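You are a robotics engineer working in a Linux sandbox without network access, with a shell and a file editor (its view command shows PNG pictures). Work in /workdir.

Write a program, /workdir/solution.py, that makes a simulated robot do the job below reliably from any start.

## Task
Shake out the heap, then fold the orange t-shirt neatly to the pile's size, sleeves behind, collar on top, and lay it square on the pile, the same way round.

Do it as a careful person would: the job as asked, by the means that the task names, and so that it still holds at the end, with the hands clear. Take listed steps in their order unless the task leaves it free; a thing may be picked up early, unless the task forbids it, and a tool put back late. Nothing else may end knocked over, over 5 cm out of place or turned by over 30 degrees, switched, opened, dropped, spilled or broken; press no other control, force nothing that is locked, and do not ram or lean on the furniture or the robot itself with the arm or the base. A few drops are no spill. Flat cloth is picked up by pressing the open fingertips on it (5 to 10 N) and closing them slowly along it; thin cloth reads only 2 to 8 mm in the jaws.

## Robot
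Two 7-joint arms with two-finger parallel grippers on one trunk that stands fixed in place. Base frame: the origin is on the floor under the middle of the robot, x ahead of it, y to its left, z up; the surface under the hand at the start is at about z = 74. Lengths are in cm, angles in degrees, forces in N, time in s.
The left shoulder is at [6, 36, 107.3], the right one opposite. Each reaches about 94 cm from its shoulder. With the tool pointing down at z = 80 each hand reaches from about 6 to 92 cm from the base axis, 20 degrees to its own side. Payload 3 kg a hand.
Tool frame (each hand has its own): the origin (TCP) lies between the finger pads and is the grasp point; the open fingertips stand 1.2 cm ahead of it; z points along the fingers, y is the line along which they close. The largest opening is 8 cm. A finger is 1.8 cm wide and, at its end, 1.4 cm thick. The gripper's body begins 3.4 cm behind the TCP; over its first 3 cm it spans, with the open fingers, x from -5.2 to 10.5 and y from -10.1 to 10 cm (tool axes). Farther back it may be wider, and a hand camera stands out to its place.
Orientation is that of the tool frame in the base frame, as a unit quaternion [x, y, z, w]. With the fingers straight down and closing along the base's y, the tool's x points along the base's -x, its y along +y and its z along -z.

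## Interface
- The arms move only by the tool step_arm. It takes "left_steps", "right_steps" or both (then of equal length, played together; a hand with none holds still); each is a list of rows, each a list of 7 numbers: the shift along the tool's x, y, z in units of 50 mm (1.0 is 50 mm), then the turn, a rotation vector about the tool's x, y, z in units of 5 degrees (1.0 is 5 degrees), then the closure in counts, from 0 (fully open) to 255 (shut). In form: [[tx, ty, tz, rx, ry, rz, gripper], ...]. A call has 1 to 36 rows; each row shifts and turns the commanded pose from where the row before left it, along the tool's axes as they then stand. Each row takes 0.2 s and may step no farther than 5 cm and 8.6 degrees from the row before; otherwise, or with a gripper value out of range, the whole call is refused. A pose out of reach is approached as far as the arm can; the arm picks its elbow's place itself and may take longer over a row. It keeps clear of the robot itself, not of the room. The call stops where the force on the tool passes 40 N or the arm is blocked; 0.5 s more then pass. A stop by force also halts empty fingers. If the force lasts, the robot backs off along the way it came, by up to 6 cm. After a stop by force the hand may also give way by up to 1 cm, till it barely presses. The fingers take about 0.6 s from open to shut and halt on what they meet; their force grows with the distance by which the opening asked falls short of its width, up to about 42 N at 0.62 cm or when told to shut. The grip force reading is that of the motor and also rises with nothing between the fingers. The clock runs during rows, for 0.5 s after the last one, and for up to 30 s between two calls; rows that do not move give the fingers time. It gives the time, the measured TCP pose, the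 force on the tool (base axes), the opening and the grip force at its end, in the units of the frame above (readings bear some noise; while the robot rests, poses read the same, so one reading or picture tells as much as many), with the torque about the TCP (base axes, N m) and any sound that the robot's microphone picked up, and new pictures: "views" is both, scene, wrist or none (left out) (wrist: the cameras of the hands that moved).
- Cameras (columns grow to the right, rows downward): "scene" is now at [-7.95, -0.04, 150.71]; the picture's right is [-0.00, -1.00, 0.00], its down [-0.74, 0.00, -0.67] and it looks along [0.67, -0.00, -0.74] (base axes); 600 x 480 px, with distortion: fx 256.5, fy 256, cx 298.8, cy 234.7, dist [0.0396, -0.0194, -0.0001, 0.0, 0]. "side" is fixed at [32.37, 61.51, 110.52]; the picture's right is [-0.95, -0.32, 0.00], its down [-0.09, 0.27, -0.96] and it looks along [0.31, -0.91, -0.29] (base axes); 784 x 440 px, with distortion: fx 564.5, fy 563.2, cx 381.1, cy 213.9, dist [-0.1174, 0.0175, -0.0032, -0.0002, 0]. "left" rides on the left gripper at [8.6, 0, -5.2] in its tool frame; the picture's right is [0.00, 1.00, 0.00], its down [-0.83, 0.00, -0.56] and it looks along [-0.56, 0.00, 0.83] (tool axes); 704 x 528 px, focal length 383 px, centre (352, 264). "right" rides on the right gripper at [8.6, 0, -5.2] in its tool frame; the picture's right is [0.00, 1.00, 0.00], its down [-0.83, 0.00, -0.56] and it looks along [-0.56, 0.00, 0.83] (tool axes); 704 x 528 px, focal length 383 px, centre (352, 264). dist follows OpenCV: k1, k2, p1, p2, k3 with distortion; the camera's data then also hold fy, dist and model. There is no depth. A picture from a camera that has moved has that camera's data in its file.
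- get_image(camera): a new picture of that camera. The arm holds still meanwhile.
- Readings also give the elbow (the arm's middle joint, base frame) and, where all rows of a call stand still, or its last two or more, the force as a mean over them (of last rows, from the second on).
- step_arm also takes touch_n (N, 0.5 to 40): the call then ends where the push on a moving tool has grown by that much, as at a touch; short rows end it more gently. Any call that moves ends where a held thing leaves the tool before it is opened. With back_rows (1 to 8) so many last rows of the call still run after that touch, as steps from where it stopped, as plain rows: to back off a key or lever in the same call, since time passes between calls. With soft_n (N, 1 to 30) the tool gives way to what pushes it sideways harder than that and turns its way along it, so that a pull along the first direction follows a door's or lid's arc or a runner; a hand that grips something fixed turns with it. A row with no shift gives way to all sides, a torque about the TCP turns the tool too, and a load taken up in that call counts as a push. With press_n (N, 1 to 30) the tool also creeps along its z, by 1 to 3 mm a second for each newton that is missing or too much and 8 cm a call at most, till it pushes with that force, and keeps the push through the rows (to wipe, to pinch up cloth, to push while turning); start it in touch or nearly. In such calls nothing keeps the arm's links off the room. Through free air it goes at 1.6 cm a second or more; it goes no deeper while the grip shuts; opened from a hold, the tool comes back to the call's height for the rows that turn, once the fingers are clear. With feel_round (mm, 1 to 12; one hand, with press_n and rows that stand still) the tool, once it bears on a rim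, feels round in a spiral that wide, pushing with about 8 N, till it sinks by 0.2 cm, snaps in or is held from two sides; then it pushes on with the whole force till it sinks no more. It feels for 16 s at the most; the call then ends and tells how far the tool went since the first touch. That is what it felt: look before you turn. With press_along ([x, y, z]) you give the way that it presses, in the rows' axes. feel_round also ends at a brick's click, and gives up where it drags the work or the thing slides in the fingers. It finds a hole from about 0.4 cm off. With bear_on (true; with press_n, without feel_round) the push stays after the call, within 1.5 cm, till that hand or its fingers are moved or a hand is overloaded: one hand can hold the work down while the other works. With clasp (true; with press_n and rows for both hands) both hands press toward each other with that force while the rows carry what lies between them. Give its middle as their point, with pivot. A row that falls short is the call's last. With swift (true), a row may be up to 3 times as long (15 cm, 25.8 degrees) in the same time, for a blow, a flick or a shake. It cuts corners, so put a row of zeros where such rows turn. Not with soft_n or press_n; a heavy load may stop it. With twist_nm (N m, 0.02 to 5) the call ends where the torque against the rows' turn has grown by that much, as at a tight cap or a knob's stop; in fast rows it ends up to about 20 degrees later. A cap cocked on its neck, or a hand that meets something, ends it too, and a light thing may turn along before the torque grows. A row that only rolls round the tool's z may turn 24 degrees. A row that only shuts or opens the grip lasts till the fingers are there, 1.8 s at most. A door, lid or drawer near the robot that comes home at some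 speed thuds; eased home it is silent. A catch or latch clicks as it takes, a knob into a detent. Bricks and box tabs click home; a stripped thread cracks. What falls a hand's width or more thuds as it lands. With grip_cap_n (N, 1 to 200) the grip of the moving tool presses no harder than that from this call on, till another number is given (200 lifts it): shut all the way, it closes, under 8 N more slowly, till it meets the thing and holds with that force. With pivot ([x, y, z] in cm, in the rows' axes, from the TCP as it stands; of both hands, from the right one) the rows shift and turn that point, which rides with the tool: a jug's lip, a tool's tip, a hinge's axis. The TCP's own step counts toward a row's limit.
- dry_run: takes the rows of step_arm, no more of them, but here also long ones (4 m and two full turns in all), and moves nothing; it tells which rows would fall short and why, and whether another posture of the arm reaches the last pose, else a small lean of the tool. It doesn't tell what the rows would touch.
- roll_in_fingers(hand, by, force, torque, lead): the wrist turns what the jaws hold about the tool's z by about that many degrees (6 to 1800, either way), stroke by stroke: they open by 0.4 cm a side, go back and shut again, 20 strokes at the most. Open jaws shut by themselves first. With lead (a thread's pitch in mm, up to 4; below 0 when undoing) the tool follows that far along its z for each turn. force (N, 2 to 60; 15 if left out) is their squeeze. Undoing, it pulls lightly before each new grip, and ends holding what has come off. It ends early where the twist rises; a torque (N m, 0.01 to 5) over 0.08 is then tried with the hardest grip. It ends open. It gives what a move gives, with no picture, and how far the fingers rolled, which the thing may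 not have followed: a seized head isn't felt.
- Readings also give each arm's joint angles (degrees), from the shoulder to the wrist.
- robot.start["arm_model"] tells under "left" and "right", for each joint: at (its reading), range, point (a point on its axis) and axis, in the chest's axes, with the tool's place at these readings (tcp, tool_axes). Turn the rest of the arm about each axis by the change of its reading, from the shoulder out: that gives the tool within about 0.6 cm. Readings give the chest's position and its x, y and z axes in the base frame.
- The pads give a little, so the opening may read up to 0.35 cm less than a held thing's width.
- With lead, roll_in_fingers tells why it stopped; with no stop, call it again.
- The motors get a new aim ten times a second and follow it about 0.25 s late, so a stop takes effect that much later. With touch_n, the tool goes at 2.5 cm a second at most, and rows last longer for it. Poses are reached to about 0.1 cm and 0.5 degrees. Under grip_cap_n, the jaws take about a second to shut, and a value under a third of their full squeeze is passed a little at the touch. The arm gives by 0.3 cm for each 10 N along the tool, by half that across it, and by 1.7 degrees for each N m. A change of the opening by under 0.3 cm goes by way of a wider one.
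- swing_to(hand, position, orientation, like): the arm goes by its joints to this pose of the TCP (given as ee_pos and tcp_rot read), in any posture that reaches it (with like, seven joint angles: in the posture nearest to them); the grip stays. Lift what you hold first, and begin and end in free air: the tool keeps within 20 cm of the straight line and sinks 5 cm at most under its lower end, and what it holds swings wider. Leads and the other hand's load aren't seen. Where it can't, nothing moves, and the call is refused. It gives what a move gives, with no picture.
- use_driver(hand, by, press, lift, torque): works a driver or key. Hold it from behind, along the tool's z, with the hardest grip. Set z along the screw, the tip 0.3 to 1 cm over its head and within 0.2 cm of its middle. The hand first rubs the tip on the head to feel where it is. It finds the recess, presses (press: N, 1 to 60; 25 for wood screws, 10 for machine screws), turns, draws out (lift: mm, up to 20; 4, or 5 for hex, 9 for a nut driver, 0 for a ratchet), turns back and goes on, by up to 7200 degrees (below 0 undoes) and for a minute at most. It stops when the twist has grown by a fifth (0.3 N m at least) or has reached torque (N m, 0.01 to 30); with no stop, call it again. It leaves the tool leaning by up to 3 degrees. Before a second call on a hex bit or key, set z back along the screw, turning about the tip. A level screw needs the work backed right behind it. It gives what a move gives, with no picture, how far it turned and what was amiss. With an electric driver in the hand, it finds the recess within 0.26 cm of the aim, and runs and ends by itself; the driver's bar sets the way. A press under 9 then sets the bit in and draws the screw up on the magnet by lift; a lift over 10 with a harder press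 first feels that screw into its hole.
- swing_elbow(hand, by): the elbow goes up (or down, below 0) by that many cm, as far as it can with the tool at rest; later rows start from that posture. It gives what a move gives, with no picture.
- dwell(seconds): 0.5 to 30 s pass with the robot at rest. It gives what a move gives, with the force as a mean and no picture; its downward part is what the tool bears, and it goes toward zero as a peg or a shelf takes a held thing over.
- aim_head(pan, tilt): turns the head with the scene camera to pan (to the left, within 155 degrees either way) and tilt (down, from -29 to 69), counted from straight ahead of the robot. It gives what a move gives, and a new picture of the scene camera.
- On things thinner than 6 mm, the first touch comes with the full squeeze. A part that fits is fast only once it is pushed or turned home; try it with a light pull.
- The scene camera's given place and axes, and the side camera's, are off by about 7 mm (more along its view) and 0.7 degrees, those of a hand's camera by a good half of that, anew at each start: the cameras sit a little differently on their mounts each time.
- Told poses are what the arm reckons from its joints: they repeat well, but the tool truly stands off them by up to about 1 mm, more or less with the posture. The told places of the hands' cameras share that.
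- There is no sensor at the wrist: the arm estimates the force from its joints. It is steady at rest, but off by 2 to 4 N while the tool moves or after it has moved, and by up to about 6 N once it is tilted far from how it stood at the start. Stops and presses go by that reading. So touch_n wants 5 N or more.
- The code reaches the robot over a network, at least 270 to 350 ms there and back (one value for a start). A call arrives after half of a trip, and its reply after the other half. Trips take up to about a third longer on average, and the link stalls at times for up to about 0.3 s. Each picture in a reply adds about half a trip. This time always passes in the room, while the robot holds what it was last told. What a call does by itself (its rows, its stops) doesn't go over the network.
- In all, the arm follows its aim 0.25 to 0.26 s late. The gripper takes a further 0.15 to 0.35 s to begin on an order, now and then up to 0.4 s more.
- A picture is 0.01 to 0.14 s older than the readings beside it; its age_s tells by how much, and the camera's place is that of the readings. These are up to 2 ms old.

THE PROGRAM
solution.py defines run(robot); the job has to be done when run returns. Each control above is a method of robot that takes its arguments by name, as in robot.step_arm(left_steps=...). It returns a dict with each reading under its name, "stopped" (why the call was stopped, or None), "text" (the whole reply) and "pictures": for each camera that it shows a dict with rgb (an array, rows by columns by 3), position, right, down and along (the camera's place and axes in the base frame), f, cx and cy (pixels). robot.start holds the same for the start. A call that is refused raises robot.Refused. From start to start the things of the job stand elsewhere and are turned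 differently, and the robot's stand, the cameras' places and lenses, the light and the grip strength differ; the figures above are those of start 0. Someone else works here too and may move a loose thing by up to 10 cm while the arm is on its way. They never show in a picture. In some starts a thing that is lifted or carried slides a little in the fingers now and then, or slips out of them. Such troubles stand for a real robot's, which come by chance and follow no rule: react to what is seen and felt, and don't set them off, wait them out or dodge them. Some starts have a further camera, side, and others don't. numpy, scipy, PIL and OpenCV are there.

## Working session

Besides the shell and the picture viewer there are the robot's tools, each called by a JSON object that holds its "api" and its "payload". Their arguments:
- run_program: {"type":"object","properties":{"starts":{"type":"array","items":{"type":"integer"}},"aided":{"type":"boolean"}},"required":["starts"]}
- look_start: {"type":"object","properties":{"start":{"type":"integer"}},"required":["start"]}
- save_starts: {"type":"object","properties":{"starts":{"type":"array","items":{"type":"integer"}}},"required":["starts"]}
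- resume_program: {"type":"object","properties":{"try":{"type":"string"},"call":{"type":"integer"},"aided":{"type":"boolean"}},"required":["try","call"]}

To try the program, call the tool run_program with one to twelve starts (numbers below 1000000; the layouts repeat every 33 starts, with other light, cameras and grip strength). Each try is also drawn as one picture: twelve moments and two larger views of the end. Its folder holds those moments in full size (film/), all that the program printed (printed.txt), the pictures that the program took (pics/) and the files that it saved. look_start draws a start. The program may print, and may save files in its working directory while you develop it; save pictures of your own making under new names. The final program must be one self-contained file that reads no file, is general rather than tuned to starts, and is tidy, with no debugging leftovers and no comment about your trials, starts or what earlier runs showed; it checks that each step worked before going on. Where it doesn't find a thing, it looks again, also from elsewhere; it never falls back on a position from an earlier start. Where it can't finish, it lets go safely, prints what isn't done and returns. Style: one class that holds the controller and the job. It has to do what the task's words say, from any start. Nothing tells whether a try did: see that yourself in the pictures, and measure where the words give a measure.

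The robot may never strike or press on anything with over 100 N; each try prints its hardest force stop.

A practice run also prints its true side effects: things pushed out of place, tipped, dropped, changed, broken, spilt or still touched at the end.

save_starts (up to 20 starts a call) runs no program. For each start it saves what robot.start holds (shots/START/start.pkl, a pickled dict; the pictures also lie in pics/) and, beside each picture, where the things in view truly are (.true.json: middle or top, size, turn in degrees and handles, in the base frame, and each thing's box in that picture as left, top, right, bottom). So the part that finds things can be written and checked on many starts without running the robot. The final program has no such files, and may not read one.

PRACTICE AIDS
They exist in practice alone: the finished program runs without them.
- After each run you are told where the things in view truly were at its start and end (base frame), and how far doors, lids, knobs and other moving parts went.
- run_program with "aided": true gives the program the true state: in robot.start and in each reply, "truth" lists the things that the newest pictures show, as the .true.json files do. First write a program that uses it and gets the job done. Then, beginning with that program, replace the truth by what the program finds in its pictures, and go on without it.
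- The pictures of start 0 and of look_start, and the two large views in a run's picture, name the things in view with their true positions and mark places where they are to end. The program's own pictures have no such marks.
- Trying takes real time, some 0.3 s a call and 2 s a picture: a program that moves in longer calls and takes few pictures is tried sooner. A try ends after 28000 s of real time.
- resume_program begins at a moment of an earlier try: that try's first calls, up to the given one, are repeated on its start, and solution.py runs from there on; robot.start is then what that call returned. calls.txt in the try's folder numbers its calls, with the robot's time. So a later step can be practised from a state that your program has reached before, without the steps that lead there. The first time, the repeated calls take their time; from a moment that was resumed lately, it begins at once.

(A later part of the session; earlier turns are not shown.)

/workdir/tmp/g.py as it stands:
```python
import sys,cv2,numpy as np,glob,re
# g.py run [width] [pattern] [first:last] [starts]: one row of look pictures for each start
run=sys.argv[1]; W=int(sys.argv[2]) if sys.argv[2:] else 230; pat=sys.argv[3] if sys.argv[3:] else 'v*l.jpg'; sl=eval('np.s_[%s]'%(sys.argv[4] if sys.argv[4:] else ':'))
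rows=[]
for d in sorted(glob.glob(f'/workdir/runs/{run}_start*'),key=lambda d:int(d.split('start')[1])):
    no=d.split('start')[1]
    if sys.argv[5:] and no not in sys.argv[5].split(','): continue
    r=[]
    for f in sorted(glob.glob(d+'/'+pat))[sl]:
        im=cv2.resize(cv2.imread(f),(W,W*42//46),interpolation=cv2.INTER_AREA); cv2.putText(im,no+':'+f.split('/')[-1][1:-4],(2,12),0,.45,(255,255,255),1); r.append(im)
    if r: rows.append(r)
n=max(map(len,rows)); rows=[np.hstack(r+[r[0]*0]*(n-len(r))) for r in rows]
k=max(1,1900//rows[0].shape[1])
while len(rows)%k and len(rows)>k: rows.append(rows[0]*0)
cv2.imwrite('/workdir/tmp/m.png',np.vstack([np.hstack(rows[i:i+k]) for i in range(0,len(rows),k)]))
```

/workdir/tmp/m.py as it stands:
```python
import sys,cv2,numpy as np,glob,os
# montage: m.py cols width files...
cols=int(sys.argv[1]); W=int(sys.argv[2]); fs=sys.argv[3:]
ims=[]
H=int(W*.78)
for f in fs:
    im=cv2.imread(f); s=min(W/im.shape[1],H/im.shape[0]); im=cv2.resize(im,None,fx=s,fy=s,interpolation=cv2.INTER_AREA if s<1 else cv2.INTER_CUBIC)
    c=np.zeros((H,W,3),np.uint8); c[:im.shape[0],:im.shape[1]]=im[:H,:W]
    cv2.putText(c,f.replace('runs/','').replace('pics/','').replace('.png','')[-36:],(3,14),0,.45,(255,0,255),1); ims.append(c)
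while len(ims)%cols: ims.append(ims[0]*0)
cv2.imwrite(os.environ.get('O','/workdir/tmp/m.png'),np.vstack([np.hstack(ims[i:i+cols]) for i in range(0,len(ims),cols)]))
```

```bash
cd /workdir; python3 tmp/g.py 012 190; grep -B1 '> recover' runs/012_start*/log.txt | grep -v '^--' | cut -c10-240 | head -30
```

```text
start0/log.txt-#20 [59s t=40.8] close | l [58.2, 17.0, 76.1] F[0, -3, 1] g0.0/32 e[29, 28, 129] 
start0/log.txt:  > recover ['the cloth is not in the fingers'] {}
start0/log.txt-#72 [775s t=225.3] close | l [58.2, 33.6, 75.6] F[0, 0, 3] g1.28/1 e[27, 21, 127] | r [39.3, -10.3, 75.3] F[-1, 1, -1] g1.28/0 e[10, -12, 129] STOP row 5 (right hand): the force on the tool passed its limit at 40 N (
start0/log.txt:  > recover ['stopped in row 5 (right hand): the force on the tool passed its limit at 40 N (the readings are from after the stop); the commanded pose is now the measured one'] {}
start11/log.txt-  > pinch [{'left': [[39.28, 42.78], -36.91], 'right': [[64.84, 23.58], 143.09]}] {}
start11/log.txt:  > recover ['the cloth lies out of reach'] {}
start11/log.txt-  > pinch [{'left': [[41.18, 32.43], -28.51], 'right': [[63.78, 20.15], 151.49]}] {}
start11/log.txt:  > recover ['the cloth lies out of reach'] {}
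start11/log.txt-  > pinch [{'left': [[39.68, 42.7], -36.2], 'right': [[64.43, 24.58], 143.8]}] {}
start11/log.txt:  > recover ['the cloth lies out of reach'] {}
start11/log.txt-  > pinch [{'left': [[39.76, 42.71], -36.29], 'right': [[64.43, 24.59], 143.71]}] {}
start11/log.txt:  > recover ['the cloth lies out of reach'] {}
start15/log.txt-#20 [58s t=42.1] close | l [60.8, 10.7, 76.0] F[0, -4, 3] g0.0/32 e[30, 27, 127] 
start15/log.txt:  > recover ['the cloth is not in the fingers'] {}
start15/log.txt-  > pinch [{'left': [[42.58, 39.55], -38.69], 'right': [[68.62, 18.69], 141.31]}] {}
start15/log.txt:  > recover ['the cloth lies out of reach'] {}
start15/log.txt-  > pinch [{'left': [[42.6, 39.54], -38.67], 'right': [[68.63, 18.71], 141.33]}] {}
start15/log.txt:  > recover ['the cloth lies out of reach'] {}
start15/log.txt-  > pinch [{'left': [[42.58, 39.54], -38.62], 'right': [[68.63, 18.73], 141.38]}] {}
start15/log.txt:  > recover ['the cloth lies out of reach'] {}
start15/log.txt-  > pinch [{'left': [[42.59, 39.54], -38.71], 'right': [[68.63, 18.68], 141.29]}] {}
start15/log.txt:  > recover ['the cloth lies out of reach'] {}
start21/log.txt-#20 [68s t=42.0] close | l [55.2, 19.4, 76.2] F[-1, 0, 2] g0.0/24 e[28, 30, 131] 
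start21/log.txt:  > recover ['the cloth is not in the fingers'] {}
start21/log.txt-  > pinch [{'left': [[40.81, 48.7], -36.45], 'right': [[66.29, 29.88], 143.55]}] {}
start21/log.txt:  > recover ['the cloth lies out of reach'] {}
start21/log.txt-  > pinch [{'left': [[40.85, 48.7], -36.49], 'right': [[66.29, 29.88], 143.51]}] {}
start21/log.txt:  > recover ['the cloth lies out of reach'] {}
start21/log.txt-  > pinch [{'left': [[41.09, 48.65], -36.61], 'right': [[66.15, 30.03], 143.39]}] {}
start21/log.txt:  > recover ['the cloth lies out of reach'] {}
```

View /workdir/tmp/m.png

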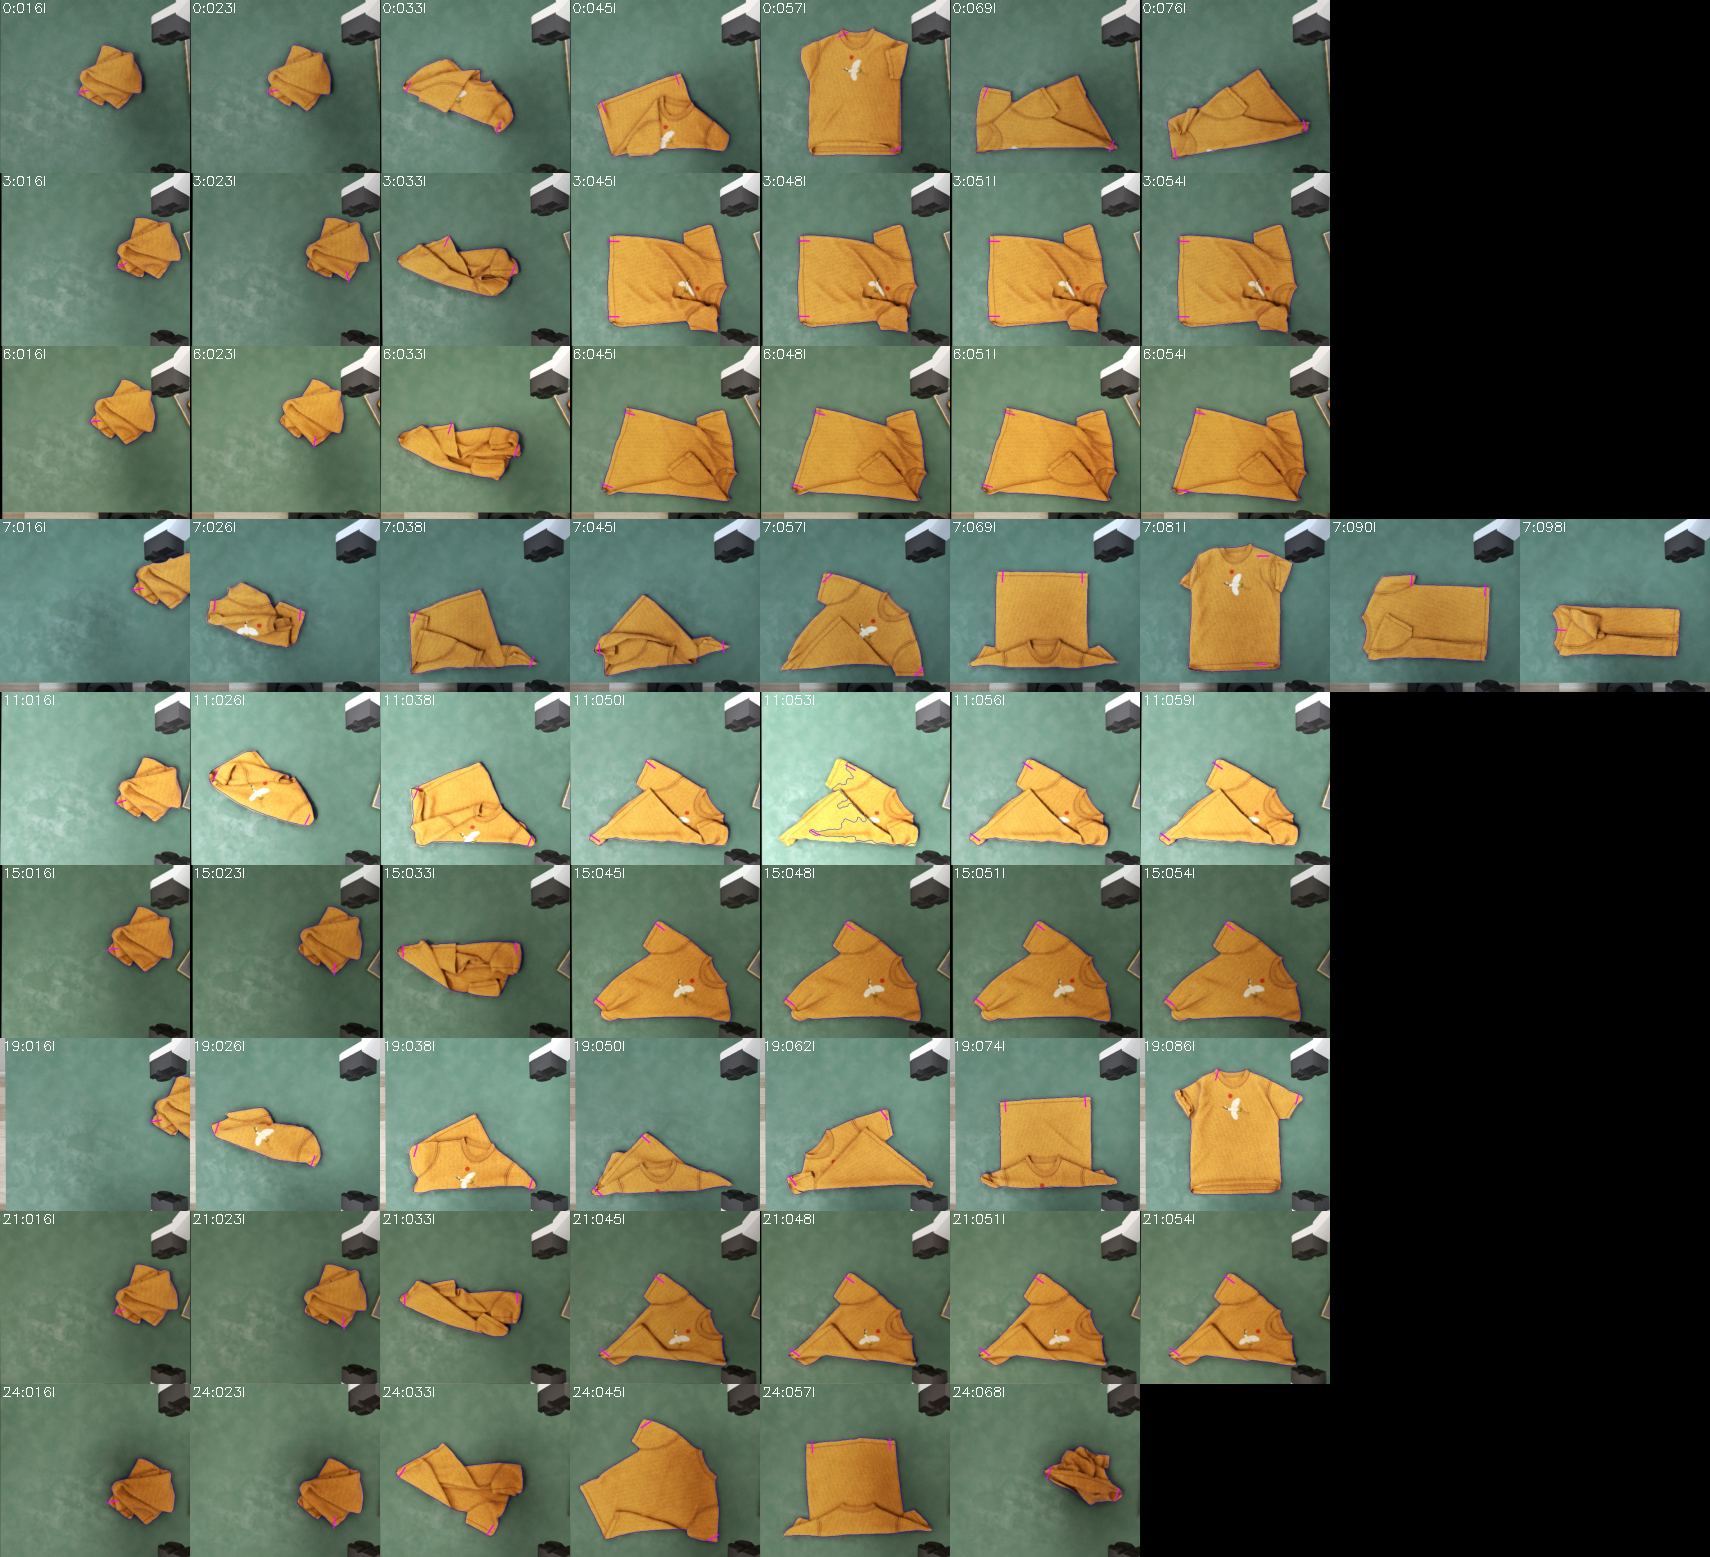

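```bash
cd /workdir; python3 tmp/m.py 3 600 runs/012_start0/v057l.jpg runs/012_start19/v086l.jpg runs/012_start7/v081l.jpg runs/012_start7/v090l.jpg runs/012_start7/v098l.jpg $(ls runs/012_start7/pics/*scene.png | tail -1); grep -E '^#(5[89]|6[0-9]|7[0-9]) |recover' runs/012_start24/log.txt | cut -c1-220; grep -A30 '^#81 ' runs/012_start7/log.txt | grep -v '^#.*\(picture_from\|get_image\|let_go\)' | cut -c1-200; grep -E '^#(99|10[0-9]) ' runs/012_start7/log.txt | cut -c1-160
```

```text
  > recover ['the cloth is not in the fingers'] {}
#58 [601s t=172.6] pinch | l [68.0, 32.3, 78.5] F[2, -1, -1] g4.0/0 e[31, 25, 125] | r [68.9, 5.2, 78.3] F[-1, 0, 0] g4.0/0 e[28, -13, 114] 
#59 [607s t=175.0] pinch | l [68.0, 32.3, 75.6] F[2, -1, 1] g4.0/0 e[32, 25, 124] | r [68.9, 5.2, 75.5] F[-2, 0, 0] g4.0/0 e[28, -13, 113] STOP row 4 (right hand): the force on the tool changed by as much as was a
#60 [633s t=182.8] close | l [68.0, 32.3, 75.5] F[0, -1, 7] g0.47/5 e[32, 25, 124] | r [68.9, 5.3, 75.5] F[0, -1, 7] g0.53/6 e[28, -13, 113] 
#61 [639s t=184.4] close | l [67.9, 32.3, 75.5] F[3, -1, 2] g0.47/4 e[32, 25, 124] | r [68.9, 5.2, 75.5] F[-2, -1, 3] g0.5/5 e[28, -13, 113] 
#62 [651s t=187.7] hang_and_lay | l [59.9, 30.9, 122.8] F[0, -2, -2] g0.43/3 e[13, 38, 139] | r [60.1, 3.7, 122.8] F[-1, -1, -2] g0.47/4 e[19, -20, 132] 
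#63 [659s t=190.2] hang_and_lay | l [59.9, 33.8, 122.9] F[0, 1, -2] g0.0/25 e[12, 39, 139] | r [60.0, 0.7, 122.9] F[-1, 0, -1] g0.43/3 e[18, -21, 134] STOP row 4 (right hand): the force on the tool changed by as much as 
#64 [666s t=191.7] hang_and_lay | l [60.0, 33.2, 125.0] F[0, -2, 0] g0.0/25 e[13, 38, 139] | r [59.9, 1.6, 124.9] F[-1, -1, -1] g0.0/25 e[19, -21, 133] 
#65 [671s t=194.3] shake | l [60.0, 33.3, 125.0] F[1, -1, -2] g0.0/26 e[13, 39, 139] | r [60.0, 1.6, 125.0] F[-1, 0, -1] g0.0/26 e[19, -21, 133] 
  > recover ['the cloth is not in the fingers'] {}
#66 [673s t=198.3] let_go | l [60.0, 33.2, 125.0] F[0, 1, 0] g2.01/0 e[13, 38, 139] | r [59.9, 1.6, 124.9] F[-1, 0, -1] g2.01/0 e[19, -21, 133] 
#67 [675s t=201.8] picture_from | l [55.1, 10.3, 117.0] F[1, 1, -1] g8.0/0 e[15, 24, 136] | r [46.0, -31.9, 104.0] F[-1, -1, -1] g2.01/0 e[4, -51, 136] 
#68 get_image {'camera': 'left'}
#69 [679s t=206.6] pinch | l [59.4, 15.8, 79.9] F[0, 0, -1] g4.0/0 e[25, 23, 130] | r [51.8, -7.8, 78.4] F[-1, 1, 0] g4.0/0 e[19, -15, 129] 
#70 [689s t=209.5] pinch | l [59.3, 15.9, 75.7] F[0, 0, -1] g4.0/0 e[27, 21, 128] | r [51.8, -7.8, 75.6] F[-1, 0, 0] g4.0/0 e[21, -16, 128] STOP row 6 (right hand): the force on the tool changed by as much as was a
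#71 [706s t=213.4] close | l [59.4, 15.9, 75.5] F[0, -1, 6] g0.28/33 e[27, 21, 127] | r [51.8, -7.7, 75.5] F[-3, 2, 6] g0.19/33 e[22, -16, 128] 
#72 [714s t=215.0] close | l [59.3, 16.0, 75.5] F[2, -2, -1] g0.28/34 e[27, 20, 127] | r [51.8, -7.9, 75.6] F[-2, 2, 0] g0.19/33 e[22, -16, 128] 
#73 [728s t=218.1] hang_and_lay | l [59.8, 29.7, 117.0] F[1, 0, -1] g0.28/33 e[12, 38, 139] | r [60.0, 4.9, 117.0] F[-2, 0, -1] g0.19/33 e[20, -21, 133] 
#74 [740s t=221.0] hang_and_lay | l [59.8, 33.8, 116.9] F[0, -4, -2] g0.25/33 e[12, 39, 139] | r [59.9, 0.7, 117.0] F[-1, 3, -1] g0.19/33 e[18, -24, 135] STOP row 6 (left hand): the force on the tool changed by as much a
#75 [744s t=222.3] hang_and_lay | l [60.1, 33.2, 119.1] F[0, -2, -1] g0.25/33 e[12, 38, 139] | r [60.0, 1.6, 119.0] F[-2, 1, -1] g0.19/33 e[19, -23, 134] 
#76 [752s t=224.9] shake | l [60.1, 33.3, 119.1] F[0, -2, 0] g0.25/33 e[12, 39, 139] | r [60.0, 1.5, 119.0] F[0, 1, -1] g0.19/33 e[19, -23, 134] 
#77 [770s t=230.4] hang_and_lay | l [40.1, 33.0, 76.6] F[0, -2, 1] g0.25/33 e[21, 23, 133] | r [40.1, 1.5, 76.6] F[-1, 1, -1] g0.19/33 e[10, -12, 129] 
#78 [781s t=235.5] let_go | l [47.8, 33.0, 98.0] F[0, 0, 0] g1.95/0 e[6, 23, 137] | r [47.9, 1.4, 98.0] F[-1, 0, -1] g1.98/0 e[11, -22, 136] 
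#79 [782s t=238.1] picture_from | l [54.0, 12.5, 115.0] F[1, 1, -2] g8.0/0 e[8, 14, 132] | r [46.2, -28.0, 103.2] F[-1, 0, -2] g1.98/0 e[7, -53, 135] STOP row 8 (right hand): the arm was blocked; the commanded pose is no
      truth {'top_z': 77.3, 'own_corners': [[39.7, 22.1, 76.0], [40.2, -8.1, 75.6], [75.5, -8.1, 75.9], [69.1, 24.8, 75.1]], 'lies_open': 0.87, 'neck': [81.1, 6.3, 74.2]}
  < look {'area': 1347.8, 'centre': [59.84, 5.62], 'print_area': 18.67}
  < find_hem [{'index': 125.0, 'at': [39.27, 22.02], 'inward': [0.57, -0.82], 'share': 0.34}, {'index': 189.0, 'at': [39.64, -9.51], 'inward': [0.62, 0.79], 'share': 0.36}]
  < measure_flat {'base': [39.45, 6.26], 'axis': [1.0, -0.02], 'width': 31.54, 'length': 43.37, 'skew': 1.64, 'sleeve': 3.44, 'even': 1.0, 'face_up': 1.0}
  > pinch [{'left': [[78.27, -3.66], -180.94], 'right': [[40.8, -3.05], -0.94]}] {}
#82 [857s t=245.2] pinch | l [78.2, -3.6, 78.5] F[0, 2, 0] g4.0/0 e[37, 27, 112] | r [40.9, -3.3, 78.4] F[1, 1, -1] g3.97/0 e[5, -9, 125] 
#83 [862s t=247.5] pinch | l [78.2, -3.6, 75.8] F[-2, 3, 2] g4.0/0 e[37, 26, 109] | r [40.9, -3.3, 75.6] F[-2, 0, 0] g3.97/0 e[7, -8, 124] STOP row 4 (left hand): the force on the tool changed by as m
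#84 [893s t=255.6] close | l [78.4, -3.6, 75.7] F[-3, 3, 6] g0.38/6 e[37, 26, 109] | r [40.9, -3.3, 75.6] F[-1, 0, 7] g0.43/5 e[7, -8, 124] 
#85 [898s t=257.2] close | l [78.4, -3.6, 75.8] F[-2, 2, 1] g0.38/6 e[37, 26, 109] | r [40.8, -3.3, 75.7] F[0, 2, -1] g0.43/4 e[6, -8, 124] 
#86 [917s t=261.9] fold_first_side | l [61.1, 24.8, 108.8] F[-2, 1, -1] g0.38/5 e[15, 35, 139] | r [61.1, -12.6, 108.8] F[0, 1, -1] g0.26/37 e[15, -23, 136] 
      truth {'top_z': 108.8, 'own_corners': [[59.8, -14.5, 83.0], [62.8, -13.9, 103.8], [66.4, 19.4, 94.8], [59.0, 19.0, 74.9]], 'lies_open': 0.16, 'neck': [62.9, 26.5, 99.1]}
#87 [935s t=266.0] fold_first_side | l [43.0, 24.6, 76.7] F[1, 1, 1] g0.38/5 e[26, 41, 133] | r [43.1, -13.0, 76.7] F[1, 2, -1] g0.26/37 e[13, -12, 128] 
      truth {'top_z': 76.5, 'own_corners': [[67.3, -15.6, 74.2], [47.6, -14.2, 75.4], [57.6, 19.5, 75.2], [66.3, 17.7, 74.1]], 'lies_open': 0.73, 'neck': [51.8, 26.7, 74.2]}
  < look {'area': 1115.9, 'centre': [55.78, 5.45], 'print_area': 0.0}
  < measure_strip {'origin': [42.05, -15.69], 'axes': [[0.03, 1.0], [1.0, -0.03]], 'length': 44.22, 'collar': 9.19}
  > pinch [{'right': [[66.41, -14.74], 88.23], 'left': [[69.86, 10.63], -91.77]}] {}
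#91 [951s t=280.1] pinch | l [69.8, 10.6, 78.5] F[-2, 3, 0] g4.0/0 e[36, 34, 119] | r [66.5, -14.8, 78.6] F[0, 2, 0] g3.97/0 e[25, -14, 121] 
#92 [955s t=282.5] pinch | l [69.8, 10.6, 75.6] F[-1, 2, 1] g4.0/0 e[37, 34, 118] | r [66.6, -14.8, 75.6] F[-1, 0, 1] g3.97/0 e[26, -14, 120] STOP row 4 (left hand): the force on the tool changed by a
#93 [982s t=290.1] close | l [69.8, 10.6, 75.6] F[-2, 2, 8] g0.46/8 e[37, 34, 118] | r [66.5, -14.9, 75.6] F[-1, 2, 5] g0.29/37 e[27, -14, 120] 
#94 [988s t=291.7] close | l [69.8, 10.6, 75.6] F[-3, 1, 3] g0.46/8 e[37, 34, 118] | r [66.5, -14.9, 75.7] F[0, 2, -1] g0.29/37 e[26, -14, 120] 
#95 [1004s t=295.7] turn_over | l [51.7, 11.2, 77.2] F[-2, 2, -1] g0.43/6 e[29, 32, 130] | r [53.5, -14.4, 77.5] F[1, 1, 0] g0.29/37 e[18, -12, 127] 
      truth {'top_z': 79.6, 'own_corners': [[51.3, -15.0, 75.8], [49.0, -14.6, 75.3], [58.9, 19.1, 75.0], [57.3, 11.8, 76.0]], 'lies_open': 0.48, 'neck': [53.0, 26.4, 74.2]}
  < look {'area': 710.68, 'centre': [52.28, 5.31], 'print_area': 0.0}
  < measure_strip {'origin': [43.52, -16.07], 'axes': [[0.02, 1.0], [1.0, -0.02]], 'length': 44.02, 'collar': 9.01}
#99 [1039s t=314.0] pinch | l [52.7, 24.9, 78.6] F[-1, 2, 2] g4.0/0 e[27, 41, 132] | r [46.0, -54.0, 104.0] F[0, 1, 2] g1.97/0 e[10, -26, 138] 
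#100 [1044s t=316.3] pinch | l [52.7, 24.9, 75.7] F[-3, 3, 4] g4.0/0 e[29, 41, 130] STOP row 4 (left hand): the force on the tool changed by as much as was as
#101 [1088s t=328.9] close | l [52.7, 24.8, 75.7] F[-2, -1, 7] g0.17/1 e[29, 41, 130] 
#102 [1095s t=331.1] close | l [52.7, 24.9, 75.9] F[-3, 2, -1] g0.0/28 e[29, 41, 130] 
```

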